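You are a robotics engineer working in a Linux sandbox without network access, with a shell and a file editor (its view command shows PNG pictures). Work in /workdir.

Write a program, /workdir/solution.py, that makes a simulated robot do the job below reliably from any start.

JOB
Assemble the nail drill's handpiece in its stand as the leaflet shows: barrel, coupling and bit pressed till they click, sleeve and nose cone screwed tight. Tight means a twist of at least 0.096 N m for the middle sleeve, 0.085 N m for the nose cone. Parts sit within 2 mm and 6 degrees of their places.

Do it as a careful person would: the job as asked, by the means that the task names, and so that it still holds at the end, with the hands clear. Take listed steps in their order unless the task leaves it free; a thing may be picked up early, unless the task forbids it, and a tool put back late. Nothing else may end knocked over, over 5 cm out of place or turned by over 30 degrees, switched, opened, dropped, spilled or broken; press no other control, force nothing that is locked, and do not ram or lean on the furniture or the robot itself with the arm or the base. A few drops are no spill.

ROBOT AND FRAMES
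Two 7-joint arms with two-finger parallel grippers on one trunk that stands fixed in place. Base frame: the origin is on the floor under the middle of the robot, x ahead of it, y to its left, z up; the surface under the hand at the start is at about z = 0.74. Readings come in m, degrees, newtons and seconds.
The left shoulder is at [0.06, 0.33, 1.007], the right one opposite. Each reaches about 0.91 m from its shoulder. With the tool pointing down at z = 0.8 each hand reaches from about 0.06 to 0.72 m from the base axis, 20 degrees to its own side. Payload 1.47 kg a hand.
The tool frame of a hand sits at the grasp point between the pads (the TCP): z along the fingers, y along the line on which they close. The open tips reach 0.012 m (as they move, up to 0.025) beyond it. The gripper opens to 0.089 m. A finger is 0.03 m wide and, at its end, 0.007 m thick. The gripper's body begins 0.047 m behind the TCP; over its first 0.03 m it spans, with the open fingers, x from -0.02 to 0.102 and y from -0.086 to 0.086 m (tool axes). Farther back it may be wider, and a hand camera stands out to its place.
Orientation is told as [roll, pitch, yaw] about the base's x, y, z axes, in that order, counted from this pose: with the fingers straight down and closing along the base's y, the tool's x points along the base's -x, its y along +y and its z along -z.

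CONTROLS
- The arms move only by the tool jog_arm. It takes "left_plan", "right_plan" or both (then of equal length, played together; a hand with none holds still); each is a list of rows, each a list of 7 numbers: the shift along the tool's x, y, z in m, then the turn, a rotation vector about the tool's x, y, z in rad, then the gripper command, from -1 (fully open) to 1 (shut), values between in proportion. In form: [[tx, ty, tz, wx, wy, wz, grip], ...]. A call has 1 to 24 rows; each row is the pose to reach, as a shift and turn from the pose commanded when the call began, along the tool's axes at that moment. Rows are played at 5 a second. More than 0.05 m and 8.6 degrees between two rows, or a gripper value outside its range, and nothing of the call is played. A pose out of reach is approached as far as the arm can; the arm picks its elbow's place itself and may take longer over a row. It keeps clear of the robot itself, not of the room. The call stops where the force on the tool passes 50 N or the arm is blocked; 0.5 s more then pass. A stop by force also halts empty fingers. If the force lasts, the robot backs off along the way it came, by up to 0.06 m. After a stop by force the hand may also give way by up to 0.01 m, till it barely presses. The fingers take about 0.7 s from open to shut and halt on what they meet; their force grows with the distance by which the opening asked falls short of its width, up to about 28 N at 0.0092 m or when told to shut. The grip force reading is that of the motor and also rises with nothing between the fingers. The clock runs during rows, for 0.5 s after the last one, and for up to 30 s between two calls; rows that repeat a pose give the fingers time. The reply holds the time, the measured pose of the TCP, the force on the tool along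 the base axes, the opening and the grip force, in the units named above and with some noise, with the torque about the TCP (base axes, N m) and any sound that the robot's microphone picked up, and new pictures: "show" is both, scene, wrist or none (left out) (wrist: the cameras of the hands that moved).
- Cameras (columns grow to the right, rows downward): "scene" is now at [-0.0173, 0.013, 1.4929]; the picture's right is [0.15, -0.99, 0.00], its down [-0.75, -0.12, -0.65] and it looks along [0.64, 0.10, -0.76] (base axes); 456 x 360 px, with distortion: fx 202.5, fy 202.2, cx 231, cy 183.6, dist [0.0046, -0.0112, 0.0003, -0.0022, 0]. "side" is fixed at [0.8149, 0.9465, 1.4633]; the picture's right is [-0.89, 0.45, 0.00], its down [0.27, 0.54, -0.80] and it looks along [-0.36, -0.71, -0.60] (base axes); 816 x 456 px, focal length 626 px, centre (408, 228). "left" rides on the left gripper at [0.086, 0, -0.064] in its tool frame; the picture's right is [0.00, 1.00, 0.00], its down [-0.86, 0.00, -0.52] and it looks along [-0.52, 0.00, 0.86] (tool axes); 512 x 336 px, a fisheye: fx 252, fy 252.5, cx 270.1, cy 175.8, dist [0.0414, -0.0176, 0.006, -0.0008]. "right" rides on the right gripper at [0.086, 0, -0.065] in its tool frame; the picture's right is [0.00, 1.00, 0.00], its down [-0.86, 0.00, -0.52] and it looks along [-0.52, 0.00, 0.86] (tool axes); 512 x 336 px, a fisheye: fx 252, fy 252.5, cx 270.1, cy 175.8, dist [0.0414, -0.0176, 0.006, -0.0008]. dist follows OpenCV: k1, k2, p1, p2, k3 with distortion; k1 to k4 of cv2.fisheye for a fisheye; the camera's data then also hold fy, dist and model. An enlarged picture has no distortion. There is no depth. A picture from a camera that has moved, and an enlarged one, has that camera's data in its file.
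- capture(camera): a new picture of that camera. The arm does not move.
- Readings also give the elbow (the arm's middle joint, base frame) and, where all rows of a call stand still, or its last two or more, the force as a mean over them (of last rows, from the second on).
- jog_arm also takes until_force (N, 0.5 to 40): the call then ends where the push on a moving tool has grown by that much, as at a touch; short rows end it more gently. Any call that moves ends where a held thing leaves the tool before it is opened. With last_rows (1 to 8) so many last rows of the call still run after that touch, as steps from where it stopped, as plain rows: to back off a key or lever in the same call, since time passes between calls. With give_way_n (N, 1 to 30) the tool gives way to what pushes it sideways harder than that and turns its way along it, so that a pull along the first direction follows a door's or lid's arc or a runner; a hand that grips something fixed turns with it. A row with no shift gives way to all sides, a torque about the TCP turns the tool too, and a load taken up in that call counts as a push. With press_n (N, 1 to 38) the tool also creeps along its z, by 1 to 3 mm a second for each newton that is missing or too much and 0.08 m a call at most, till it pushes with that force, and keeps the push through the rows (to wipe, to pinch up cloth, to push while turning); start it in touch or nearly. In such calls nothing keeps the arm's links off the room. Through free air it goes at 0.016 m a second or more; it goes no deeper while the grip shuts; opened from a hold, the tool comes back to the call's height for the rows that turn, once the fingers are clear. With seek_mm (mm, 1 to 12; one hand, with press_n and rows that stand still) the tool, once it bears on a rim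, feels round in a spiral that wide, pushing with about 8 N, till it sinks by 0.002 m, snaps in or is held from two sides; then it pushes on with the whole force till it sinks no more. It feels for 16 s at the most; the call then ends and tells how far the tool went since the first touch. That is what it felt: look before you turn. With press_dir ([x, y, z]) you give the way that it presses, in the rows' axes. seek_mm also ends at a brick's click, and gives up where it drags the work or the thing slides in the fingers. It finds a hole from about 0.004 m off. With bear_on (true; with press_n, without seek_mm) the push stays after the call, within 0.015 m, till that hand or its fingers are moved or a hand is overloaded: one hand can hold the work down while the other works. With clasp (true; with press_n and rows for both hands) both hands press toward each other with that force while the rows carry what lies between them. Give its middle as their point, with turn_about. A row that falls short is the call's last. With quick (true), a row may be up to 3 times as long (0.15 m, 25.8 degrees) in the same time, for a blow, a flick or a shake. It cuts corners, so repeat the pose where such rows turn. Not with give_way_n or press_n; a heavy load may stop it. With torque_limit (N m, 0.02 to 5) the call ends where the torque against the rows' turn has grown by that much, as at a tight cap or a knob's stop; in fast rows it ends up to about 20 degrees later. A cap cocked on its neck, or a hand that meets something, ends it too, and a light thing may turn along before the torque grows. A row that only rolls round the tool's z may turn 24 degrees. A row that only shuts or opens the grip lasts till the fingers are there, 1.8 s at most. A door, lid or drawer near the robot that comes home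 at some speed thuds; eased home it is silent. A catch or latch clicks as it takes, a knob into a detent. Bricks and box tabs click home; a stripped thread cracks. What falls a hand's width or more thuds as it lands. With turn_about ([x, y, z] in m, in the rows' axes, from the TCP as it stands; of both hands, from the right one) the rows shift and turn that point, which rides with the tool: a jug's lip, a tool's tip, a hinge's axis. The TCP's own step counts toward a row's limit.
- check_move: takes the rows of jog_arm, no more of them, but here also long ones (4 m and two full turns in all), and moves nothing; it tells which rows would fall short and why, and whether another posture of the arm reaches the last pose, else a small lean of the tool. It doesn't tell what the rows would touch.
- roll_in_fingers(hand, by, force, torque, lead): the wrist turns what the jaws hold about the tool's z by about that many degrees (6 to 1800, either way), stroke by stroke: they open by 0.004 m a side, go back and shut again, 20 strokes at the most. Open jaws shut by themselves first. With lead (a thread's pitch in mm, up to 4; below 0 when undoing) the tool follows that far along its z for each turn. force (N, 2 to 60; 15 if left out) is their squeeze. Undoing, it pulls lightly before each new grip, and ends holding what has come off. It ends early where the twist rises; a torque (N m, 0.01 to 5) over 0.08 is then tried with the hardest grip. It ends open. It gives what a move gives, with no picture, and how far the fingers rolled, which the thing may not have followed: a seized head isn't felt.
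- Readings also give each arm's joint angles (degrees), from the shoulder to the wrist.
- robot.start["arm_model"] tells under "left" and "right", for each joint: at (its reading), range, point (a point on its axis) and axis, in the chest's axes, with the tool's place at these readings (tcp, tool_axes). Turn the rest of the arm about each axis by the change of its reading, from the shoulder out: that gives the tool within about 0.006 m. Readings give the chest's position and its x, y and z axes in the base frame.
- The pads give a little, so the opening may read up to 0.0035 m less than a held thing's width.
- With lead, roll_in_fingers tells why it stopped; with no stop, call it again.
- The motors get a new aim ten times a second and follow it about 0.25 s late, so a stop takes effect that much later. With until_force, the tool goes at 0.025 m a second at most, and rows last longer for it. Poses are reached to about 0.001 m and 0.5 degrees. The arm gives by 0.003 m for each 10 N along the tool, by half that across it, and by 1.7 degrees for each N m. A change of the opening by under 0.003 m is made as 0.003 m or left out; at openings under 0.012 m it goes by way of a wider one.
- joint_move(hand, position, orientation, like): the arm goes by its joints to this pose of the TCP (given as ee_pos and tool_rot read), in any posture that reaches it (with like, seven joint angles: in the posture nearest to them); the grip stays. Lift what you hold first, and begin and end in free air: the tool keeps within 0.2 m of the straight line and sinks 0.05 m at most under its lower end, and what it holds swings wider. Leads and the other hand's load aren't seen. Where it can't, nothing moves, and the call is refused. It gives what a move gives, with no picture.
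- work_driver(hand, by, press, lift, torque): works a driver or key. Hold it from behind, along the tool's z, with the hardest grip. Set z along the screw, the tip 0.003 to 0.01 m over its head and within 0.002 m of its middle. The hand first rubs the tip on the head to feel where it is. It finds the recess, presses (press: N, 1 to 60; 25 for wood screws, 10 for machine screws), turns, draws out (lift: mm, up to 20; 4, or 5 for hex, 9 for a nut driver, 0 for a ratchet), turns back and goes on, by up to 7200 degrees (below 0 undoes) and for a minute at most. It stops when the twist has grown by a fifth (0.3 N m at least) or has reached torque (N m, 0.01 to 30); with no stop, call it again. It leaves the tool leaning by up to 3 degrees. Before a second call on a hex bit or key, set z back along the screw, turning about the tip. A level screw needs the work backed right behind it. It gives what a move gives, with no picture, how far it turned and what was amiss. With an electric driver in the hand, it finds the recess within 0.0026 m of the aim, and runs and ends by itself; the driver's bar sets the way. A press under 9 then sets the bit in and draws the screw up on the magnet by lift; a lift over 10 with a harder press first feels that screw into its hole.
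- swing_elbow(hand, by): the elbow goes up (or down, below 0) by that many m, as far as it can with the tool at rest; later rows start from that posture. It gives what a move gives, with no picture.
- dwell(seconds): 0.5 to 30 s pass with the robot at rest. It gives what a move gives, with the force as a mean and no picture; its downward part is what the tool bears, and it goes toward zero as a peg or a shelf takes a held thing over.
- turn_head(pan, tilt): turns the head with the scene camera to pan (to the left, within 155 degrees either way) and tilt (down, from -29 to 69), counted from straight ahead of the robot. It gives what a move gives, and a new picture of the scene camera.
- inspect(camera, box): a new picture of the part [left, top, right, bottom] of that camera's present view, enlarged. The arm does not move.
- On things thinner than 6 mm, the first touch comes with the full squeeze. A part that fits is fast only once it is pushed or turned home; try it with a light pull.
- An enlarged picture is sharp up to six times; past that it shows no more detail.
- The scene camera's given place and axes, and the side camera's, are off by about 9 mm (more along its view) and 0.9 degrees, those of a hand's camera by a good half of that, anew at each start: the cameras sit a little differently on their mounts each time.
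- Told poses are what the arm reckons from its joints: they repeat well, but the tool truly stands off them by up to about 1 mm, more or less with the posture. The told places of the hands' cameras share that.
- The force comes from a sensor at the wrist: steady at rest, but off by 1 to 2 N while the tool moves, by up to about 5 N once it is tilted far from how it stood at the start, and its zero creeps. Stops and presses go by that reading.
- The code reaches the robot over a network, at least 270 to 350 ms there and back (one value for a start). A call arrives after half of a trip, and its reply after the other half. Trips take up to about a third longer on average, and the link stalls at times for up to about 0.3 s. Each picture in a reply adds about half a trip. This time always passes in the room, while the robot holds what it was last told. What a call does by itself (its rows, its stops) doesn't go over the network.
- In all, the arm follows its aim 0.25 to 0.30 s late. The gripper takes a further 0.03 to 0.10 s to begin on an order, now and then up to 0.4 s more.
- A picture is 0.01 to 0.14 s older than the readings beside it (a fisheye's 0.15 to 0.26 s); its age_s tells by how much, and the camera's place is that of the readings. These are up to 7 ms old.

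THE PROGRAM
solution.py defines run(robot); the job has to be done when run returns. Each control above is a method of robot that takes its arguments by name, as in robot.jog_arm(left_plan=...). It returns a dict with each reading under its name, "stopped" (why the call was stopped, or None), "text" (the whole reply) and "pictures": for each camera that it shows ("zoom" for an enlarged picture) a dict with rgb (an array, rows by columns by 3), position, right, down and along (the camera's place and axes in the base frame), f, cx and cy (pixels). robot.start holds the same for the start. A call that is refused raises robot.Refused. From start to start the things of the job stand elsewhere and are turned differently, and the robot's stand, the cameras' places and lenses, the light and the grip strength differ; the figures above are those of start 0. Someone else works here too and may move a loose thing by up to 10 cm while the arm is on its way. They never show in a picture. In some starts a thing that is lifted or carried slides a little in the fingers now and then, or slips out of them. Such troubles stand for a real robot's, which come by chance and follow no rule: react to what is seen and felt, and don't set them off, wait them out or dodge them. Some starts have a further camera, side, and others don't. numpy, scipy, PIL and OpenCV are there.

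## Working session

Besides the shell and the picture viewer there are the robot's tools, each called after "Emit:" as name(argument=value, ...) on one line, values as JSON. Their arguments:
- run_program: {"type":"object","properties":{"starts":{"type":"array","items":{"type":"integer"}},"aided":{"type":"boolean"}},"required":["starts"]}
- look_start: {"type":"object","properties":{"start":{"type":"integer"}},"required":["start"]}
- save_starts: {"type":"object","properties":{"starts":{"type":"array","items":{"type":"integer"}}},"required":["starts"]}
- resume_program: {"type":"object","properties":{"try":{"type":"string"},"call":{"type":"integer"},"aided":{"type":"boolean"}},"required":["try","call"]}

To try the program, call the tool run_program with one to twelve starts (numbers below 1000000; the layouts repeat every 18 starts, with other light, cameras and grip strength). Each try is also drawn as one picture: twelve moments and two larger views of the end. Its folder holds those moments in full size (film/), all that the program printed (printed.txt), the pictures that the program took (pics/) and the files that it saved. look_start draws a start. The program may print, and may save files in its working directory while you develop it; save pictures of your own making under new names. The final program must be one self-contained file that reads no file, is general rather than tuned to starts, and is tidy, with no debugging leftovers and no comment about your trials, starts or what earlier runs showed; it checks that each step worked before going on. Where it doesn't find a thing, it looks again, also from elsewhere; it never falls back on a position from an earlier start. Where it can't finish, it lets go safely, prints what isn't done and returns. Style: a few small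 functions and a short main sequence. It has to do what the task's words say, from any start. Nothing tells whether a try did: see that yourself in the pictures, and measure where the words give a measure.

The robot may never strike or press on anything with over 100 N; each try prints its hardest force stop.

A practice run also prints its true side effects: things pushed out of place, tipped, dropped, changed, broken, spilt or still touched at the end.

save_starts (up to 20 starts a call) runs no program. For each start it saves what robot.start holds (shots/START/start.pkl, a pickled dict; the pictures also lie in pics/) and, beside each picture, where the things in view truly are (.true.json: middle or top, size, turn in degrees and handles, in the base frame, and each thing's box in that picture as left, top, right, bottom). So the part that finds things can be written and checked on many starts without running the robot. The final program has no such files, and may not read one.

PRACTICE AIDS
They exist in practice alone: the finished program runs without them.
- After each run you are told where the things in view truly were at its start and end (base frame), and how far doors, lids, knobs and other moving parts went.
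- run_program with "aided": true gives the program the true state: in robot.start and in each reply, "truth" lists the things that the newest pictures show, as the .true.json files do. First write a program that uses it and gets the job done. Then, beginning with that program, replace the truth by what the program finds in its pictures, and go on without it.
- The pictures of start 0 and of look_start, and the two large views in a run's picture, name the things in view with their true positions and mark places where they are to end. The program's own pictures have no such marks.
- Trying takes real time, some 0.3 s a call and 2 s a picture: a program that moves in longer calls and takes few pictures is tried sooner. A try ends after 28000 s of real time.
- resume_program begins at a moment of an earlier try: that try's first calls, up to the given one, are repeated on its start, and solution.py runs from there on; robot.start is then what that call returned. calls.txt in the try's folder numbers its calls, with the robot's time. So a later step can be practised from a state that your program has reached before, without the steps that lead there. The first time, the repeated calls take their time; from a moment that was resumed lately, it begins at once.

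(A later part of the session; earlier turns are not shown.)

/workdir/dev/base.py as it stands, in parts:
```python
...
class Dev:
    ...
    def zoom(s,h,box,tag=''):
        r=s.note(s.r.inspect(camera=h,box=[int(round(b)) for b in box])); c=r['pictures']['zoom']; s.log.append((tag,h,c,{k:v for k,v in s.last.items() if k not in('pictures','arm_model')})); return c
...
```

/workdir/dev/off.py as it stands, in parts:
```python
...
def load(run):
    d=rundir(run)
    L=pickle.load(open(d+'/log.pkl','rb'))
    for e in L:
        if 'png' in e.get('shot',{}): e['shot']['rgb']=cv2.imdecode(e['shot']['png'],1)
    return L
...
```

```bash
cd /workdir; cat dev/50_seeing.py; sed -n 1,152p dev/40_parts.py
```

```text
# ---------------------------------------------------------------- looking

def park(arm, bench):
    """Takes a hand back to its own side, out of the other's way and of the head's view."""
    if norm((arm.tool - arm.rest)[:3, 3]) > 0.01:
        arm.reach([arm.rest], bench.solids())


def aim(arm, bench, target, directions, distance, costs=0.0, subject=None, headroom=0.0):
    """Points a hand's camera at a target from the easiest of some directions that leave the view of it free."""
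    rays = target + np.array(directions)[:, None] * np.linspace(0.025, distance, 40)[:, None]
    free = clearance(bench.things(subject) + arm.other.solids(), rays, 0.0)
    costs = costs + np.clip(3 - free / 0.005, 0, 9)
    goals = np.array([arm.looks(target, direction, distance) for direction in directions])
    arm.reach(goals.reshape(-1, 4, 4), bench.solids() + [bench.layer(headroom)], np.repeat(costs, goals.shape[1]), room=0.015)


def look(arm, bench, target, directions, distance, size, costs=0.0, subject=None):
    """A picture of a target, taken from over the height of any part that has not been found yet."""
    park(arm.other, bench)
    aim(arm, bench, target, directions, distance, costs, subject, headroom=0.07)
    return arm.picture(target, size)


def look_down(arm, bench, target, size):
    return look(arm, bench, target, [heading(azimuth, 76) for azimuth in (180, 135, 225)], 1.15 * size, size)


def overview(rig, bench):
    """Reads the layout of the table with the head's camera."""
    for arm in rig.arms:
        park(arm, bench)
    for pan in (0, 15, -15):
        shot = rig.call("turn_head", pan=pan, tilt=48)["pictures"]["scene"]
        bounds = View(shot).pixels([(0.55, 0.6, bench.table), (0.55, -0.6, bench.table), (0.3, 0, bench.table), (1.05, 0, 1.05)])
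        box = np.clip([bounds.min(0), bounds.max(0)], 0, shot["rgb"].shape[1::-1]).astype(int).ravel().tolist()
        if read_scene(View(rig.call("inspect", camera="scene", box=box)["pictures"]["zoom"]), bench):
            return
    raise Trouble("the lesson board, the stand and the leaflet were not all seen")


def calibrate(rig, bench):
    """Finds how the hands' cameras sit on their mounts, and where the stand is, from views all round the stand."""
    def misfits(guess):
        seen = np.array([tool @ twist(guess[6 * hand:]) @ stand for hand, tool, stand in sightings])
        return np.r_[(seen[:, :3, 3] - guess[12:]).ravel() / (0.6 * MM), seen[:, :2, 2].ravel() / 0.003,
                     guess[:12] / np.repeat([0.005, 0.009] * 2, 3)]

    sightings = []
    for hand, arm in enumerate(rig.arms):
        count = 0
        for azimuth, elevation, distance in ((0, 70, 0.3), (90, 45, 0.22), (20, 42, 0.2), (60, 28, 0.23), (0, 21, 0.26)):
            directions = [heading(180 - arm.side * (azimuth + off), elevation + up) for up in (0, 8) for off in (0, -12, 12)]
            view = look(arm, bench, STAND.middle(bench.stand), directions, distance, 0.16 if count else 0.32,
                        [0, 0.5, 0.5, 2, 2, 2], STAND)
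            rough = bench.stand if count else slid(view, STAND, bench.stand, 0.11)[1]
            where, score = max((fit(STAND, rough, [view], shift, 0.6, blinds=bench.stack(STAND), rounds=21)
                                for shift in (0.003, 0.006, 0.012)), key=last)
            say('  calib', arm.name, azimuth, elevation, where[:3, 3], score)
            if score > 0.25:
                sightings.append((hand, arm.tool, inverse(arm.tool @ arm.mount_error) @ where))
                solution = least_squares(misfits, np.r_[np.zeros(12), where[:3, 3]], loss="soft_l1", x_scale=0.005).x
                arm.mount_error, bench.stand, count = twist(solution[6 * hand:]), pose(solution[12:]), count + 1
        if count < 4:
            raise Trouble("the stand was not seen well enough")
    rig.left.mount_error = twist(solution)
    say('  calibrated', solution, abs(misfits(solution)[:3 * len(sightings)] * 0.6).max())


def get_bearings(rig, bench):
    """Finds the stand, the board and the leaflet: roughly with the head, then closely with each hand."""
    TAG[0] = 'scene'
    overview(rig, bench)
    TAG[0] = 'calib'
    before, views = bench.stand, []
    calibrate(rig, bench)
    error = bench.stand @ inverse(before)
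    bench.table, bench.board, bench.leaflet = bench.table + error[2, 3], error @ bench.board, error @ bench.leaflet
    bench.clutter = [Solid(error @ solid.where, *solid.half) for solid in bench.clutter]
    TAG[0] = 'board'
    for arm in rig.arms[::-1]:
        views.append(look_down(arm, bench, apply(bench.board, [0.04, arm.side * 0.17, 0]), 0.3))
        arm.white = white_in(views[-1], bench)
        say('  white', arm.white)
    for lines, shifts in ((BOARD_LINES, (2, 3, 5)), (HOLDER_LINES, (1, 2, 3)), (BOARD_LINES, (0.5,))):
        bench.board = max((fit_lines(lines, bench.board, views, shift * MM, shift / 5) for shift in shifts), key=last)[0]
    bench.leaflet = fit_lines(LEAFLET_LINES, bench.leaflet, views, 0.004, 1)[0]


def nearer(rig, place):
    return rig.left if place[1] > 0 else rig.right


def close_look(arm, bench, target, directions, size, costs=0.0, subject=None):
    """A picture of a loose part. Cloth and the known things count for nothing in it, so they are best not behind it."""
    known = [solid for solid in bench.things()[1:] if solid not in bench.clutter and max(solid.half) > 5 * MM]
    behind = target - np.array(directions)[:, None] * np.linspace(0, 0.05, 15)[:, None]
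    costs = costs + np.clip(1.5 - clearance(known, behind, 0) / 0.008, 0, 2.5) + RANDOM.random(len(directions))
    view = look(arm, bench, target, directions, 0.2, size, costs, subject)
    view.ignored = view.cover(known, MM) | (cloth(view, MM * view.focal / 0.2) > 0)
    return view


def examine(arm, bench, place):
    """Tells from two close views which part is at a place, if any, and notes its pose."""
    TAG[0] = 'examine'; NOTE.update(place=place, loose={p.name: w for p, w in bench.loose.items()})
    view = close_look(arm, bench, place, [heading(azimuth, 58) for azimuth in range(0, 360, 30)], 0.14)
    found = [guess for part in LEAFLET_ORDER if part not in bench.fitted for guess in guesses(bench, part, view, place)]
    score, part, where = max(found + holder_guesses(bench, [view], place), key=weight)
    say('  examine', arm.name, place, part.name, score)
    if score < 0.16:
        return
    sides = np.array([heading(azimuth, elevation) for azimuth in range(0, 360, 30) for elevation in (32, 44)])
    costs = 8 * (sides @ unit(view.eye - place)) ** 4 + 4 * sides[:, 2] + 3 * (1 - abs(sides @ where[:3, 2])) * (part is COUPLING)
    TAG[0] = 'second'
    views = [view, close_look(arm, bench, part.middle(where), sides, 0.1, costs, part)]
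    score, part, where = confirmed(bench, found + holder_guesses(bench, views, place), views)
    tell_found(score, part, where, confirmed.tried)
    if score > part.clear:
        where = flipped(part, where) if part is RING and where[2, 2] < 0 else where
        bench.loose[part] = pose(sinking(part, where, bench.surfaces()) * UP) @ where
        bench.clutter = [solid for solid in bench.clutter if solid.distance(part.middle(where)) > 0.025]


def cocked(part, where):
    """A pose on the stack and, for a part so short that it can sit askew there, the same leaning every way."""
    azimuths = range(0, 360, 45) if part.length < 0.02 else []
    return [where] + [pose(2 * MM * UP) @ where @ turn(heading(azimuth), 18) for azimuth in azimuths]


def loosen(arm, bench, part):
    """Notes how a part that sits wrongly on the stack lies there, so that it will be taken off again."""
    where = pose(bench.on_axis(bench.fitted.pop(part)))
    views = [close_look(arm, bench, part.middle(where), [heading(180 - arm.side * (azimuth + off), elevation)
                                                         for off in (0, -15, 15)], 0.1)
             for azimuth, elevation in ((0, 55), (80, 25))]
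    score, _, seen = confirmed(bench, [judged(bench, part, start, views, 0.002, 8, 0.002)
                                       for start in cocked(part, where)], views)
    say('  loosen', score, (seen - where)[:3, 3] * 1e3, seen[:3, 2])
    if score > 0.19:
        bench.loose[part] = seen
    else:
        bench.lose(part, where[:3, 3])


def survey(rig, bench, stations, least):
    """The places, strongest first, where pictures from over some stations show something unknown."""
    for station in stations:
        arm = nearer(rig, station)
        TAG[0] = 'survey'; NOTE.update(loose={p.name: w for p, w in bench.loose.items()})
        with contextlib.suppress(Trouble):
            found = lumps(look_down(arm, bench, station, 0.28), bench, hand_solids(arm.tool, arm.opening))
            say('  survey', station, [round(float(s), 2) for s, _ in found[:8]])
            yield from (place for strength, place in found if strength > least)


def leads(rig, bench, wanted):
    """Where to look for parts: where they last were, round the board, on their holders, and all over the table."""
    latest = [bench.lost[part] for part in wanted if part in bench.lost]
    close = apply(bench.board, [(x * side, y, 0) for y, side in ((-0.33, 1), (-0.11, -1), (0.11, 1), (0.33, -1))
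                                for x in (-0.1, 0.1)])
    wide = grid([0.42, 0.6, 0.78], np.arange(-0.5, 0.51, 0.2), [bench.table])
    if latest:
        close, wide = (sorted(stations, key=lambda station: norm(station - latest[0])) for stations in (close, wide))
    yield from latest
    yield from survey(rig, bench, latest, 0.19)
    yield from survey(rig, bench, close, 0.27)
    yield from (bench.holder(part) + 0.015 * UP for part in wanted if part not in bench.loose)
    yield from survey(rig, bench, wide, 0.2)


def search(rig, bench, wanted):
    """Looks until the wanted parts are found or no place is left to look at."""
    tried = []
    for place in leads(rig, bench, wanted):
        if clearance(bench.parts(), place[None, None], 0)[0] > 0.008 and sum(norm(place - other) < 0.015 for other in tried) < 2:
            tried.append(place)
            with contextlib.suppress(Trouble):
                examine(nearer(rig, place), bench, place)
        if all(part in bench.loose for part in wanted):
            return


def find(rig, bench, part):
    """Looks for a part whose place is not known. If it is nowhere, it may have been taken for another one,
    so all are looked for afresh."""
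    wanted = [part]
    for _ in range(3):
        if part not in bench.loose:
            search(rig, bench, wanted)
        if part in bench.loose:
            return
        wanted, bench.loose = [other for other in LEAFLET_ORDER if other not in bench.fitted], {}
    raise Missing(f"the {part.name} was not found")

# ---------------------------------------------------------------- the kit

class Part(Shape):
    """A part of the handpiece, in mm: grip is the stretch that the pads may take, and marks are colours, each with the
    stretch of the section that shows it. Its foot is in its host once it is lower than entry, and home at seat, both
    counted from the stand's foot; the fingers may leave it the slack above that. If it comes to rest between the
    inverted heights without a click, it is upside down. A snug part has to be pushed, tight is the twist that a thread
    needs, and clear is the least share of the outline that pictures show."""

    def __init__(self, name, section, grip=(0, 0), marks=(), host=None, entry=0, seat=0, slack=0, inverted=(0, 0),
                 snug=False, clicks=False, tight=0, clear=0.27):
        super().__init__(*section)
        self.name, self.marks, self.host, self.clear = name, marks, host, clear
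        self.snug, self.clicks, self.tight = snug or clicks, clicks, tight
        self.grip, self.inverted = np.multiply([grip, inverted], MM)
        self.entry, self.seat, self.slack = entry * MM, seat * MM, slack * MM
        self.bands = []
        for (r0, z0), (r1, z1) in zip(self.section, self.section[1:]):
            if z1 > z0 and self.bands and abs(max(r0, r1) - self.bands[-1][0]) < 0.9 * MM:
                self.bands[-1] = (max(r0, r1, self.bands[-1][0]), self.bands[-1][1], z1)
            elif z1 > z0:
                self.bands.append((max(r0, r1), z0, z1))
        self.width = 2 * max((r for r, z0, z1 in self.bands if z0 < self.grip[1] and z1 > self.grip[0]), default=0)

    def solids(self, where):
        return [Solid(where @ pose([0, 0, (z0 + z1) / 2]), r, (z1 - z0) / 2) for r, z0, z1 in self.bands]

    def likeness(self, where, views, blinds):
        """Whether the views show the part's colours where they belong: a factor from 0.4 to 1 for each of them."""
        product = 1.0
        for colour, *ends in self.marks:
            points, hits = rings(MM * np.linspace(*ends, 5), 24), []
            for view in views:
                rgb = view.colours(apply(where, points))[self.visible(points, where, view.eye, blinds)] + 5
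                hits += list(COLOURS[colour](*(rgb / view.white).T / np.median(view.rgb[::8, ::8, 1])))
            product *= 0.4 + 0.6 * min(1.0, (sum(hits) + 2) / (0.5 * len(hits) + 3))
        return product


COLOURS = {"red": lambda r, g, b: (r > 1.3 * g) & (b > 0.8 * g), "blue": lambda r, g, b: b > 1.6 * r,
           "yellow": lambda r, g, b: (g > 1.85 * b) & (r > 0.9 * g) & ((r < 1.27 * g) | (g > 3.2 * b)),
           "brass": lambda r, g, b: (g > 1.6 * b) & (r > 1.13 * g), "black": lambda r, g, b: r + g + b < 1.3,
           "chrome": lambda r, g, b: (b < 1.5 * r) & (r + g + b > 1.0)}

STAND = Part("stand", [(0, 0), (55, 0), (55, 12), (52, 15), (26, 15), (21, 18.2), (21, 39), (21, 42), (20, 43), (14.9, 43),
                       (13.4, 41.5), (13.4, 39), (13.4, 15), (0, 15)])
BARREL = Part("barrel", [(0, 0), (11.5, 0), (13, 1.5), (13, 8), (13, 32), (13, 34), (13, 36), (13, 38), (13, 40), (13, 42),
                         (13, 44), (13, 46), (13, 52), (11.6, 52), (11.6, 59), (11, 60), (10.4, 60),
                         (9.8, 59.3), (9.8, 12), (0, 12)],
              grip=(2, 52), marks=[("red", (13, 10), (13, 50))], host=STAND, entry=37, seat=15, slack=3, clicks=True)
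MOTOR = Part("motor", [(0, 0), (9, 0), (9.5, 0.6), (9.5, 6.4), (9.5, 17.7), (9.5, 43.8), (9.5, 59.1), (8.6, 60), (1.5, 60),
                       (1.5, 68.2), (0.8, 69), (0, 69)],
             grip=(1, 59), marks=[("blue", (9.5, 19), (9.5, 42)), ("black", (9.5, 1), (9.5, 5.5))],
             host=BARREL, entry=55, seat=27, slack=2, inverted=(32, 39))
COUPLING = Part("coupling", [(3, 0), (5.5, 0), (6, 0.5), (6, 17.5), (5.5, 18), (4.4, 18), (3.4, 17), (3.4, 9), (2, 9), (2, 1.1)],
                grip=(0.5, 17.5), marks=[("yellow", (6, 2), (6, 16))],
                host=MOTOR, entry=93, seat=87, slack=2, inverted=(0, 90.6), clicks=True)
SLEEVE = Part("middle sleeve", [(12.2, 0), (13.5, 0), (13.5, 38), (12.5, 40), (9.8, 40), (9.8, 58.4), (9.8, 65.1), (9, 66),
                                (7.4, 66), (7.4, 63), (5, 63), (5, 40), (11.8, 30)],
              grip=(1, 38), marks=[("red", (13.5, 2), (13.5, 36))], host=BARREL, entry=73.2, seat=67, slack=4, tight=0.096)
BEARING = Part("bearing", [(3.8, 0), (6.5, 0), (7, 0.4), (7, 7.4), (6.5, 8), (6, 8), (4.4, 8), (3.8, 8), (3.3, 7.4), (3.3, 0.4)],
               grip=(0.4, 7.4), marks=[("red", (4.8, 8), (5.6, 8))], host=SLEEVE, entry=131.7, seat=130, slack=1, snug=True)
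SPINDLE = Part("spindle", [(0, 0), (2.2, 0), (3, 0.8), (3, 38), (5.5, 38), (5.5, 54.8), (4.5, 56), (2.5, 56), (1.5, 55),
                           (1.5, 42), (0, 42)],
               grip=(38, 55), marks=[("brass", (5.5, 40), (5.5, 54))], host=SLEEVE, entry=104, seat=100)
RING = Part("lock ring", [(10.8, 0), (12, 0), (12.5, 0.6), (12.5, 17.4), (12, 18), (10.8, 18), (10.2, 17.4), (10.2, 0.6)],
            grip=(0.6, 17.4), marks=[("black", (12.5, 2), (12.5, 16))], host=SLEEVE, entry=118, seat=107, slack=2)
CONE = Part("nose cone", [(10.7, 0), (12, 0), (12.5, 0.6), (12.5, 14), (7.6, 29), (5.9, 29), (5.9, 13.3), (7.4, 13.3),
                          (7.4, 8.4), (10.1, 8.4), (10.1, 0.6)],
            grip=(0.6, 14), marks=[("chrome", (12.2, 15), (8, 27.5))],
            host=SPINDLE, entry=131.2, seat=125, slack=4, tight=0.085, clear=0.205)
BIT = Part("bit", [(0, 0), (0.7, 0), (1.2, 0.6), (1.2, 21), (1.65, 21), (1.65, 23.7), (2.2, 24.2), (3.2, 25.2), (3.2, 38.4),
                   (2.4, 40), (0, 40)],
           grip=(25, 38.5), marks=[("brass", (3.2, 26), (3.2, 38))], host=CONE, entry=151, seat=142, clicks=True, clear=0.23)
LEAFLET_ORDER = [BARREL, MOTOR, COUPLING, SLEEVE, BEARING, SPINDLE, RING, CONE, BIT]
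PITCH = 1.0  # of both threads, in mm
TOLERANCE = 1.6 * MM  # by which a part that is home may seem off its seat

# The lesson board's half sizes, and its holders as x, y from its middle, radius and height in mm.
BOARD = np.array([0.1, 0.28, 0.0045])
BOARD_TINT = np.array([0.93, 1.0, 1.12])
HOLDERS = {MOTOR: (50, 235, 14.2, 12), COUPLING: (50, 165, 1.4, 7), SLEEVE: (50, 100, 18.2, 7), BARREL: (-35, 165, 17.5, 8),
           BEARING: (50, -100, 4.7, 7), SPINDLE: (50, -165, 7.7, 22), RING: (50, -235, 8.5, 5.5), CONE: (-35, -130, 8.5, 5.5),
           BIT: (-35, -200, 5.7, 13)}
STAND_FOOT = 3 * MM
HOLDER_LINES = [MM * (rings([(radius, height)], int(4 * radius)) + [x, y, 0]) for x, y, radius, height in HOLDERS.values()]
BOARD_LINES = HOLDER_LINES + [rim(BOARD, -inset * MM, 40) for inset in (0.2, 2.1, 5.4, 7.2)]
# The leaflet's half sizes, and how it leans back from the middle of its lower edge.
LEAFLET = np.array([0.15, 0.21, 0])
LEAFLET_LEAN = turn([0, 1, 0], -62) @ pose([LEAFLET[0], 0, 0])
LEAFLET_LINES = [apply(LEAFLET_LEAN, rim(LEAFLET, 0, 100))]


class Bench:
    """What has been seen on the table. The board's pose is that of its top, the leaflet's that of its lower edge.
    Loose parts have a pose, fitted ones a height over the stand's foot, and lost ones the place where they last were.
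    Shunned are the tool poses from which the part now wanted could not be taken."""

    def __init__(self):
        self.table, self.stand, self.board, self.leaflet = 0.74, None, None, None
        self.clutter, self.loose, self.fitted, self.lost, self.shunned = [], {}, {STAND: 0.0}, {}, []

    def layer(self, height):
        return Solid(pose([0.8, 0, self.table + height - 0.1]), 0.6, 1.0, 0.1)

    def surfaces(self):
        """What a part can lie on: the table, the board and the stand's base."""
        return [self.layer(0), Solid(self.board @ pose([0, 0, -BOARD[2]]), *BOARD), STAND.solids(self.stand)[0]]

    def holder(self, part):
        return apply(self.board, MM * np.r_[HOLDERS[part][:2], 0])

    def holders(self):
        return [Solid(pose(self.holder(part) + height * MM / 2 * UP), radius * MM, height * MM / 2)
                for part, (_, _, radius, height) in HOLDERS.items()]

    def on_axis(self, height):
        return self.stand[:3, 3] + height * UP

    def stack(self, without=None):
        """The stand's neck and what is fitted."""
        return [solid for part, height in self.fitted.items() if part is not without
                for solid in part.solids(pose(self.on_axis(height)))[part is STAND:]]

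    def parts(self, without=None):
        return [solid for part, where in self.loose.items() if part is not without for solid in part.solids(where)]

    def things(self, without=None):
        leaflet = Solid(self.leaflet @ LEAFLET_LEAN @ pose([0, 0, -0.03]), *LEAFLET[:2], 0.03)
        return [leaflet] + self.holders() + self.clutter + self.stack(without) + self.parts(without)

    def solids(self, without=None):
        return [self.layer(0.15)] if self.board is None else self.surfaces() + self.things(without)

    def floor(self, place):
        """The point of the surfaces that is under a place."""
        tops = [solid.where[2, 3] + solid.half[-1] for solid in self.surfaces()
                if solid.distance(np.r_[place[:2], solid.where[2, 3]]) < 0]
        return np.r_[place[:2], max(tops, default=self.table)]

    def top(self):
        return max(height + part.length for part, height in self.fitted.items())

    def drop(self, part):
        """How far a part has to come down from where it is lined up over the stack."""
        return self.top() + 0.014 - part.seat

    def lose(self, part, place):
        self.loose.pop(part, None)
        self.fitted.pop(part, None)
        self.lost[part] = self.floor(place) + 0.015 * UP
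```

```bash
cd /workdir; ls runs/043_start136/pics | sed -n 1,140p | grep png | tr '\n' ' '; echo; ls runs/043_start136/film; ls runs/043_start140/film; cat dev/sheet.py; cat res.sh; cat full.sh
```

```text
000_left.png 000_right.png 000_scene.png 000_side.png 007_scene.png 008_zoom.png 012_zoom.png 015_zoom.png 018_zoom.png 022_zoom.png 028_zoom.png 035_zoom.png 038_zoom.png 041_zoom.png 045_zoom.png 051_zoom.png 055_zoom.png 059_zoom.png 063_zoom.png 065_zoom.png 068_zoom.png 070_zoom.png 073_zoom.png 076_zoom.png 078_zoom.png 081_zoom.png 086_zoom.png 091_zoom.png 097_zoom.png 100_zoom.png 102_zoom.png 104_zoom.png 109_zoom.png 111_zoom.png 116_zoom.png 120_zoom.png 123_zoom.png 125_zoom.png 127_zoom.png 132_zoom.png 135_zoom.png 137_zoom.png 142_zoom.png 144_zoom.png 149_zoom.png 152_zoom.png 157_zoom.png 162_zoom.png 167_zoom.png 169_zoom.png 177_zoom.png 188_zoom.png 190_zoom.png 192_zoom.png 197_zoom.png 200_zoom.png 202_zoom.png 207_zoom.png 211_zoom.png 213_zoom.png 216_zoom.png 218_zoom.png 220_zoom.png 224_zoom.png 226_zoom.png 232_zoom.png 234_zoom.png 239_zoom.png 241_zoom.png 245_zoom.png 
00_0s.png
01_52s.png
02_106s.png
03_171s.png
04_322s.png
05_521s.png
06_814s.png
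07_1065s.png
08_1326s.png
09_1561s.png
10_1927s.png
11_2256s.png
00_0s.png
01_53s.png
02_108s.png
03_199s.png
04_324s.png
05_502s.png
06_769s.png
07_950s.png
08_1177s.png
09_1453s.png
10_1787s.png
11_2116s.png
import sys,glob
from PIL import Image,ImageDraw
cols=int(sys.argv[1]); sc=float(sys.argv[2]); fs=sys.argv[3:]
ims=[Image.open(f).convert('RGB') for f in fs]
w=int(max(i.width for i in ims)*sc);h=int(max(i.height for i in ims)*sc)
S=Image.new('RGB',(w*cols,h*((len(ims)+cols-1)//cols)))
for k,(i,f) in enumerate(zip(ims,fs)):
    j=i.resize((int(i.width*sc),int(i.height*sc)),Image.BICUBIC)
    ImageDraw.Draw(j).text((2,2),f.split('/')[-1][:-4],fill=(255,255,0))
    S.paste(j,((k%cols)*w,(k//cols)*h))
S.save('/tmp/a.png')
#!/bin/bash
# res.sh run start checkpoint expfile
D=runs/$(printf %03d $1)_start$2; echo "STATE = '$(cat $D/cp_$(printf %03d $3)_*)'" > /tmp/state.py
cat dev/[1-8][0-9]_*.py dev/hooks.py /tmp/state.py "${@:4}" > solution.py; basename $D
#!/bin/bash
./mk.sh dev/[1-8][0-9]_*.py dev/hooks.py dev/main.py; python3 -m py_compile solution.py
```

```bash
cd /workdir; P=runs/043_start136/pics; python3 dev/sheet.py 3 0.55 $P/167_zoom.png $P/169_zoom.png $P/177_zoom.png $P/188_zoom.png $P/190_zoom.png $P/192_zoom.png; cat $P/177_zoom.json; echo; cat $P/188_zoom.json; cat dev/hooks.py
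```

```text
{"position": [0.8084, 0.3394, 0.8945], "right": [-0.1605, -0.987, -0.0008], "down": [-0.8472, 0.1374, 0.5132], "along": [-0.5064, 0.0831, -0.8583], "f": 965.8, "cx": 264.5, "cy": 140.8, "age_s": 0.211}
{"position": [0.685, 0.3062, 0.9349], "right": [0.3143, -0.8725, 0.3741], "down": [-0.866, -0.102, 0.4895], "along": [-0.3889, -0.4779, -0.7877], "f": 687.2, "cx": 264.2, "cy": 361.2, "age_s": 0.212}
import pickle, time, traceback
_out = open('out.txt', 'w') if 'NOLOG' not in globals() else None
LOG = []
TRUTH = {}
T0 = time.time()
def say(*a):
    print('%4d' % (time.time() - T0), ' '.join(str(np.round(x, 4).tolist()) if isinstance(x, (np.ndarray, float)) else str(x) for x in a), file=_out, flush=True)
def note_truth(r):
    for t in r.get('truth') or []:
        TRUTH[t['name']] = t
_call = Rig.call
NCALL = [0]
TAG = ['']
NOTE = {}
def call(self, control, **a):
    try:
        r = _call(self, control, **a)
    except Trouble as e:
        say('  !refused', str(e)[:40]); raise
    NCALL[0] += 1
    if r.get('time', 0) > 3200: raise SystemError('time cap')
    note_truth(r)
    extra = [l for l in r['text'].split('\n') if not l.startswith(('left_', 'right_', 'chest', 'head', 'time', 'left joints', 'right joints', 'stops so far', 'hardest press'))]
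    if control not in ('inspect', 'capture', 'turn_head', 'check_move') and (extra or r['stopped']):
        say('  #%d' % NCALL[0], control, ' | '.join(extra)[:500])
    if control == 'inspect':
        shot = dict(r['pictures']['zoom']); shot['png'] = cv2.imencode('.png', shot.pop('rgb'))[1]
        arm = getattr(self, a['camera'], None)
        LOG.append(dict(note=dict(NOTE), tag=TAG[0], n=NCALL[0], cam=a['camera'], box=a['box'], shot=shot, mount=None if arm is None else arm.mount_error, white=None if arm is None else arm.white,
                        tools={x.name: x.tool for x in self.arms}, widths={x.name: x.opening for x in self.arms}, truth=dict(TRUTH)))
    return r
Rig.call = call
JOGS = []
_jog = Arm.jog
def jog(self, *goals, **k):
    before = self.tool
    r = _jog(self, *goals, **k)
    if goals: JOGS.append((self.name, NCALL[0], TAG[0], before, goals[-1], self.tool, k, r['stopped'], self.reading('contact_force'), self.joints))
    return r
Arm.jog = jog
def save_log():
    pickle.dump(JOGS, open('jogs.pkl', 'wb'))
    pickle.dump(LOG, open('log.pkl', 'wb'))
SIZES = {'handpiece stand': 'stand', 'drill motor': 'motor', 'ball bearing': 'bearing', 'chuck spindle': 'spindle', 'lock ring': 'ring', 'handpiece barrel': 'barrel',
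         'shaft coupling': 'coupling', 'middle sleeve': 'sleeve', 'nose cone': 'cone', 'carbide barrel bit': 'bit'}
import io, base64, zlib
def _rebuild(name, state):
    o = globals()[name].__new__(globals()[name]); vars(o).update(state); return o
class _P(pickle.Pickler):
    def persistent_id(s, o):
        if isinstance(o, Part): return 'part:' + o.name
        if isinstance(o, Arm): return 'arm:' + o.name
        if o is Bench or o is Solid or o is View: return 'class:' + o.__name__
def checkpoint(label, rig, bench, **extra):
    start = {k: v for k, v in START[0].items() if k not in ('pictures', 'truth')}
    start.update({k: v for k, v in rig.readings.items() if k not in ('pictures', 'truth')})
    start['pictures'] = {k: {**v, 'rgb': np.zeros(v['rgb'].shape, np.uint8)} for k, v in START[0]['pictures'].items()}
    arms = {a.name: {k: v for k, v in vars(a).items() if k not in ('rig', 'other', 'chain', 'lens')} for a in rig.arms}
    f = io.BytesIO(); pickle.dump((start, NCALL[0], dict(TRUTH)), f); _P(f).dump((bench, arms, extra))
    open('cp_%03d_%s.txt' % (NCALL[0], label.replace(' ', '_')), 'w').write(base64.b64encode(zlib.compress(f.getvalue())).decode())
    say('== checkpoint', NCALL[0], label, 't', rig.readings['time'])
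START = [None]
def restore(robot):
    f = io.BytesIO(zlib.decompress(base64.b64decode(STATE))); start, NCALL[0], truth = pickle.load(f); TRUTH.update(truth)
    START[0] = start
    class Old: pass
    old = Old(); old.start = start
    rig = Rig(old); rig.robot = robot; rig.readings.update(robot.start if robot else {})
    class U(pickle.Unpickler):
        def persistent_load(s, i):
            kind, name = i.split(':')
            if kind == 'class': return globals()[name]
            return getattr(rig, name) if kind == 'arm' else {**{p.name: p for p in LEAFLET_ORDER + [STAND]}, 'sleeve': SLEEVE}[name]
        def find_class(s, module, name):
            return globals()[name] if name in ('Bench', 'Solid', 'View') else super().find_class(module, name)
    bench, arms, extra = U(f).load(); vars(bench).setdefault("shunned", [])
    for a in rig.arms: vars(a).update(arms[a.name])
    return rig, bench, extra
def _reduce_class(cls):
    return cls
LONG = {'handpiece barrel': BARREL, 'drill motor': MOTOR, 'shaft coupling': COUPLING, 'middle sleeve': SLEEVE, 'ball bearing': BEARING,
        'chuck spindle': SPINDLE, 'lock ring': RING, 'nose cone': CONE, 'carbide barrel bit': BIT, 'handpiece stand': STAND}
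def true_place(part):
    return np.array(TRUTH[{v: k for k, v in LONG.items()}[part]]['centre'])
def tell_truth(*parts):
    for n, p in LONG.items():
        if p in parts and n in TRUTH: t = TRUTH[n]; say('   truth', p.name, t['centre'], 'yaw', t.get('yaw'), 'tilt', t.get('tilt'), t.get('foot_top_z'))
def DEBUG(views, items, blinds=()):
    ims = []
    for v in views:
        im = v.rgb.astype(np.uint8)
        for k, (p, w) in enumerate(items):
            pts = p.outline(w, v.eye, list(blinds) + [s for q, u in items if q is not p for s in q.solids(u)])[0]
            for u in v.pixels(pts) if len(pts) else []:
                if 0 <= u[0] < im.shape[1] - 1 and 0 <= u[1] < im.shape[0] - 1: im[int(round(u[1])), int(round(u[0]))] = [(0, 255, 0), (255, 255, 0)][k > 0]
        ims.append(im)
    cv2.imwrite('d_%03d_%s.jpg' % (NCALL[0], TAG[0].replace(' ', '_')), np.hstack(ims)[..., ::-1], [cv2.IMWRITE_JPEG_QUALITY, 92, cv2.IMWRITE_JPEG_SAMPLING_FACTOR, cv2.IMWRITE_JPEG_SAMPLING_FACTOR_444])

def tell_found(score, part, where, tried):
    alt = max([f[0] for f in tried if f[1] is not part] + [0]); flip = max([f[0] for f in tried if f[1] is part and f[2][:3, 2] @ where[:3, 2] < 0] + [0])
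    name = {v: k for k, v in LONG.items()}[part]
    err = 'err %.1f tilt %d/%d' % (norm(part.middle(where) - TRUTH[name]['centre']) * 1e3, angle(where[:3, 2], UP), TRUTH[name]['tilt']) if name in TRUTH else ''
    say('    #%d found %s %.2f alt %.2f flip %.2f' % (NCALL[0], part.name, score, alt, flip), err, part.middle(where).round(3), where[:3, 2].round(2))
def azimuth_of(v):
    return np.degrees(np.arctan2(v[1], v[0]))
```

View /tmp/a.png

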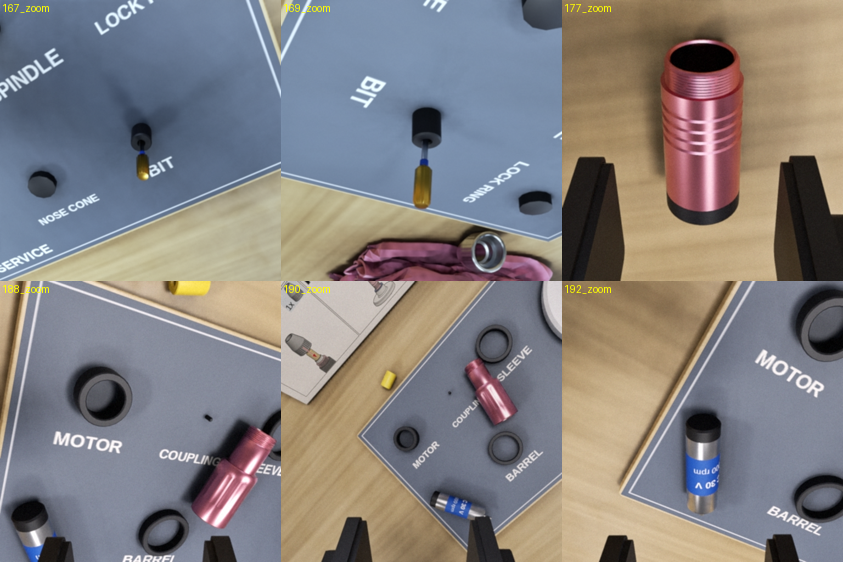

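```bash
cd /workdir; grep -c "slipped out" runs/03[24]_*/printed.txt runs/040_*/printed.txt runs/043_*/printed.txt | grep -v ":0"; grep -n -v -E "joint_move|jog_arm|inspect" runs/043_start140/calls.txt; python3 - <<'E'
import json,glob,numpy as np
for f in sorted(glob.glob('runs/043_start140/pics/*zoom.json'),key=lambda s:int(s.split('/')[-1].split('_')[0]))[:90]:
    j=json.load(open(f)); a=np.array(j['along'])
    if abs(a[2])<0.33: print(f.split('/')[-1], j['position'], a.round(2), j['f'])
E
```

```text
runs/032_start101/printed.txt:1
runs/032_start94/printed.txt:1
runs/032_start95/printed.txt:1
runs/034_start110/printed.txt:1
runs/034_start111/printed.txt:1
runs/034_start115/printed.txt:1
runs/034_start117/printed.txt:1
runs/040_start122/printed.txt:2
runs/040_start124/printed.txt:1
runs/040_start128/printed.txt:1
runs/040_start131/printed.txt:1
runs/043_start133/printed.txt:1
runs/043_start136/printed.txt:1
runs/043_start139/printed.txt:2
6:6 18.4 s turn_head
029_zoom.json [0.3673, 0.1051, 0.8668] [ 0.97 -0.   -0.22] 795.8
050_zoom.json [0.3663, 0.1066, 0.8679] [ 0.97 -0.   -0.23] 803.3
172_zoom.json [0.6844, -0.1006, 0.8185] [-0.34  0.94  0.04] 966.8
177_zoom.json [0.4038, 0.0304, 0.8186] [ 0.9   0.43 -0.  ] 957.7
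201_zoom.json [0.4038, 0.0305, 0.8186] [ 0.9   0.43 -0.  ] 1318.5
230_zoom.json [0.6472, 0.3212, 0.859] [-0.17 -0.99  0.04] 1280.5
246_zoom.json [0.3947, 0.1428, 0.8502] [ 0.98 -0.17  0.04] 792.8
252_zoom.json [0.6096, -0.1133, 0.849] [-0.    1.    0.04] 788.5
265_zoom.json [0.6094, -0.1133, 0.8491] [-0.    1.    0.04] 1421.2
271_zoom.json [0.3948, 0.1437, 0.8718] [ 0.98 -0.18  0.03] 1390.3
278_zoom.json [0.5719, -0.1098, 0.8401] [0.17 0.97 0.18] 1357.0
```

```bash
cd /workdir; P=runs/043_start140/pics; python3 dev/sheet.py 3 0.75 $P/246_zoom.png $P/252_zoom.png $P/230_zoom.png $P/265_zoom.png $P/271_zoom.png $P/278_zoom.png; cat dev/30_vision.py
```

```text
# ---------------------------------------------------------------- pictures

class View:
    """An undistorted picture, the pose of the camera that took it, and the colour in which that sees white.
    Edges in the ignored pixels are no evidence of anything."""

    def __init__(self, shot, correction=np.eye(4), white=1.0):
        axes = Rotation.from_matrix(np.column_stack([shot["right"], shot["down"], shot["along"]])).as_matrix()
        self.camera = correction @ pose(shot["position"], axes)
        self.rgb, self.white = np.asarray(shot["rgb"], np.float32), white
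        self.focal, self.centre = shot["f"], np.array([shot["cx"], shot["cy"]]) - 0.5
        self.ignored, self.blurred = np.zeros(self.rgb.shape[:2], bool), {}

    @property
    def eye(self):
        return self.camera[:3, 3]

    def pixels(self, points):
        local = apply(inverse(self.camera), points)
        return self.centre + self.focal * local[..., :2] / np.maximum(local[..., 2:], 1e-6)

    def ground(self, height):
        """For each pixel, where its ray meets a level plane."""
        rows, columns = np.indices(self.rgb.shape[:2])
        rays = np.dstack([columns - self.centre[0], rows - self.centre[1], np.full(rows.shape, self.focal)])
        rays = rays @ self.camera[:3, :3].T
        return self.eye + rays * (height - self.eye[2]) / np.minimum(rays[..., 2:], -1e-3)

    def colours(self, points):
        return sample(self.rgb, self.pixels(points)[None])[0]

    def cover(self, solids, margin):
        """The pixels that solids take up, with a margin round them."""
        mask = np.zeros(self.rgb.shape[:2], np.uint8)
        for solid in solids:
            corners = solid.corners(margin)
            corners = corners[(corners - self.eye) @ self.camera[:3, 2] > 0.02]
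            if len(corners):
                cv2.fillConvexPoly(mask, cv2.convexHull(self.pixels(corners).round().astype(np.int32)), 1)
        return mask > 0

    def edges(self, level):
        """The vectors of the crisp edges, not those of shadows, cut to lengths of about 1 and blurred by 2 ** level pixels."""
        if not self.blurred:
            vectors = edge_vectors(self.rgb)
            power = norm(vectors, axis=2) + 1e-6
            crisp = 1.45 * np.maximum(0, power - cv2.GaussianBlur(power, (0, 0), 3)) / (power + 0.3 + 3 * np.median(power))
            self.blurred[0] = vectors * (crisp * ~self.ignored / power)[..., None]
        if level not in self.blurred:
            self.blurred[level] = cv2.GaussianBlur(self.blurred[0], (0, 0), 0.6 * 2 ** level) * 2 ** (level - 1)
        return self.blurred[level]


def edge_vectors(rgb):
    """Each pixel's edge as a vector at twice its normal's angle, so that dark to light counts like light to dark."""
    image = cv2.GaussianBlur(np.sqrt(rgb + 6), (0, 0), 0.9)
    dx, dy = cv2.Sobel(image, -1, 1, 0), cv2.Sobel(image, -1, 0, 1)
    return np.dstack([(dx * dx - dy * dy).sum(2), (2 * dx * dy).sum(2)])


def sample(image, pixels):
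    """The image's values at a table of pixels; zero outside."""
    return cv2.remap(image, np.clip(pixels, -9, 9000).astype(np.float32), None, cv2.INTER_LINEAR)


class Shape:
    """A body of revolution about z: its section as a closed row of (radius, height) in mm."""

    def __init__(self, *section):
        self.section = np.array(section, float) * MM
        self.radius, self.length = self.section.max(0)
        self.inside = np.zeros((int(self.length * 1e4) + 3, int(self.radius * 1e4) + 3), np.uint8)
        cv2.fillPoly(self.inside, [np.round(self.section * 1e4 + [0, 1]).astype(np.int32)], 255)
        self.inside = cv2.erode(self.inside, np.ones((3, 3)))

    def middle(self, where):
        return apply(where, [0, 0, self.length / 2])

    def visible(self, points, where, eye, blinds):
        """Which of its own points neither the body nor the blinds hide from an eye."""
        sight = points[:, None] + unit(apply(inverse(where), eye) - points)[:, None] * np.geomspace(0.3 * MM, 0.1, 30)[:, None]
        hidden = sample(self.inside, np.dstack([norm(sight[..., :2], axis=2) * 1e4, sight[..., 2] * 1e4 + 1])).any(1)
        return ~hidden & (clearance(blinds, apply(where, sight[:, 10:]), 0) > 0)

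    def outline(self, where, eye, blinds=(), count=300):
        """Points on the rims and flanks that an eye sees, and the directions of these lines."""
        local = apply(inverse(where), eye)
        facing, starts, ends = np.arctan2(local[1], local[0]), self.section, np.roll(self.section, -1, 0)
        spacing = (np.pi * starts[:, 0].sum() + 2 * self.length) / count
        marks = []
        for (r0, z0), (r1, z1) in zip(starts, ends):
            marks += [(r0, z0, a, 0, 0, 1) for a in np.linspace(0, 2 * np.pi, int(2 * np.pi * r0 / spacing), endpoint=False)]
            limb = (r0 + (r1 - r0) * (local[2] - z0) / (z1 - z0)) / np.hypot(*local[:2]) if z1 > z0 else 2
            if abs(limb) < 1:
                marks += [(r0 + t * (r1 - r0), z0 + t * (z1 - z0), facing + side * np.arccos(limb), r1 - r0, z1 - z0, 0)
                          for t in np.arange(0.25 * spacing, z1 - z0, 0.5 * spacing) / (z1 - z0) for side in (-1, 1)]
        r, z, a, outward, upward, around = np.array(marks).T
        points = np.column_stack([r * np.cos(a), r * np.sin(a), z])
        lines = np.column_stack([outward * np.cos(a) - around * np.sin(a), outward * np.sin(a) + around * np.cos(a), upward])
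        seen = self.visible(points, where, eye, blinds)
        return apply(where, points[seen]), unit(lines[seen]) @ where[:3, :3].T


class Match:
    """How well lines in space lie on the edges of a view, for many small motions of them. Points that crowd count less."""

    def __init__(self, view, points, lines, middle):
        within = ((view.pixels(points) > 0) & (view.pixels(points) < view.ignored.shape[::-1])).all(1)
        points, lines = points[within], lines[within]
        self.view, self.at = view, view.pixels(points)
        weights = 1 / np.maximum(0, 1 - cdist(self.at, self.at) / 6).sum(1)
        self.count = weights @ (1 - 0.5 * view.ignored[tuple(self.at.T[::-1].astype(int))])
        dx, dy = unit(view.pixels(points + 1e-4 * lines) - self.at + 1e-9).T
        self.normals = (weights * [dy * dy - dx * dx, -2 * dx * dy]).T.astype(np.float32)
        motions = [np.broadcast_to(e, points.shape) for e in np.eye(3)] + [np.cross(e, points - middle) for e in np.eye(3)]
        self.rates = np.array([(view.pixels(points + 1e-5 * m) - self.at).ravel() / 1e-5 for m in motions])

    def sums(self, motions, vagueness=np.zeros((1, 6))):
        """The summed fit for each motion, on edges blurred to suit motions as large as the vague ones."""
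        if not self.count:
            return np.zeros(len(motions))
        level = int(np.clip(np.log2(1e-3 + 0.35 * np.sqrt(np.mean((vagueness @ self.rates) ** 2))) + 0.5, 0, 4))
        pixels = self.at + (motions @ self.rates).reshape(len(motions), -1, 2)
        return sample(self.view.edges(level), pixels).reshape(len(motions), -1) @ self.normals.ravel()


def align(outline, where, middle, views, spread, apparent=np.inf, rounds=12, tries=400):
    """Moves a pose, by about the rows of spread (shift and turn about the middle) but in the pictures by no more than
    about the apparent distance, till its outline lies on their edges. Gives it with the share of the outline found."""
    spread = np.array(spread, float)
    found, scatter = np.zeros(len(spread)), None
    for _ in range(3):
        base, moved = found, pose(middle) @ twist(found @ spread) @ pose(-middle) @ where
        matches = [Match(view, *outline(moved, view.eye), middle + found @ spread[:, :3]) for view in views]
        count = max(20, sum(match.count for match in matches))
        if scatter is None:
            effects = np.hstack([spread @ m.rates * norm(middle - m.view.eye) / m.view.focal / apparent for m in matches])
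            scatter = inverse(np.eye(len(spread)) + effects @ effects.T / count)
        for _ in range(rounds // 3):
            guesses = RANDOM.multivariate_normal(found, scatter, tries)
            scores = sum(match.sums((guesses - base) @ spread, (guesses[:30] - found) @ spread) for match in matches) / count
            elite = guesses[np.argsort(0.002 * (guesses ** 2).sum(1) - scores)[:tries // 16]]
            scatter = 0.8 * np.cov(elite.T) + 0.2 * np.outer(*[elite.mean(0) - found] * 2) + 0.06 * scatter
            found = elite.mean(0)
    score = sum(match.sums((found - base)[None] @ spread)[0] for match in matches) / count
    return pose(middle) @ twist(found @ spread) @ pose(-middle) @ where, float(score)


def fit(shape, where, views, shift, tilt=0.0, rise=None, blinds=(), **effort):
    """Aligns a shape that may be off by a shift (a rise, if that differs) and a tilt in degrees."""
    spread = [[shift, 0, 0, 0, 0, 0], [0, shift, 0, 0, 0, 0], [0, 0, shift if rise is None else rise, 0, 0, 0]]
    spread += [[0, 0, 0, *np.radians(tilt) * axis] for axis in where[:3, :2].T if tilt]
    return align(lambda at, eye: shape.outline(at, eye, blinds), where, shape.middle(where), views, spread, **effort)


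def fit_lines(loops, where, views, shift, yaw):
    """Aligns closed rows of points that may be off by a level shift and by a turn in degrees about the upright."""
    points = np.concatenate([(loop + np.roll(loop, -1, 0)) / 2 for loop in loops])
    lines = np.concatenate([unit(loop - np.roll(loop, -1, 0)) for loop in loops])
    spread = np.diag([shift, shift, 0, 0, 0, np.radians(yaw)])[[0, 1, 5]]
    return align(lambda at, _: (apply(at, points), lines @ at[:3, :3].T), where, where[:3, 3], views, spread, rounds=18)
```

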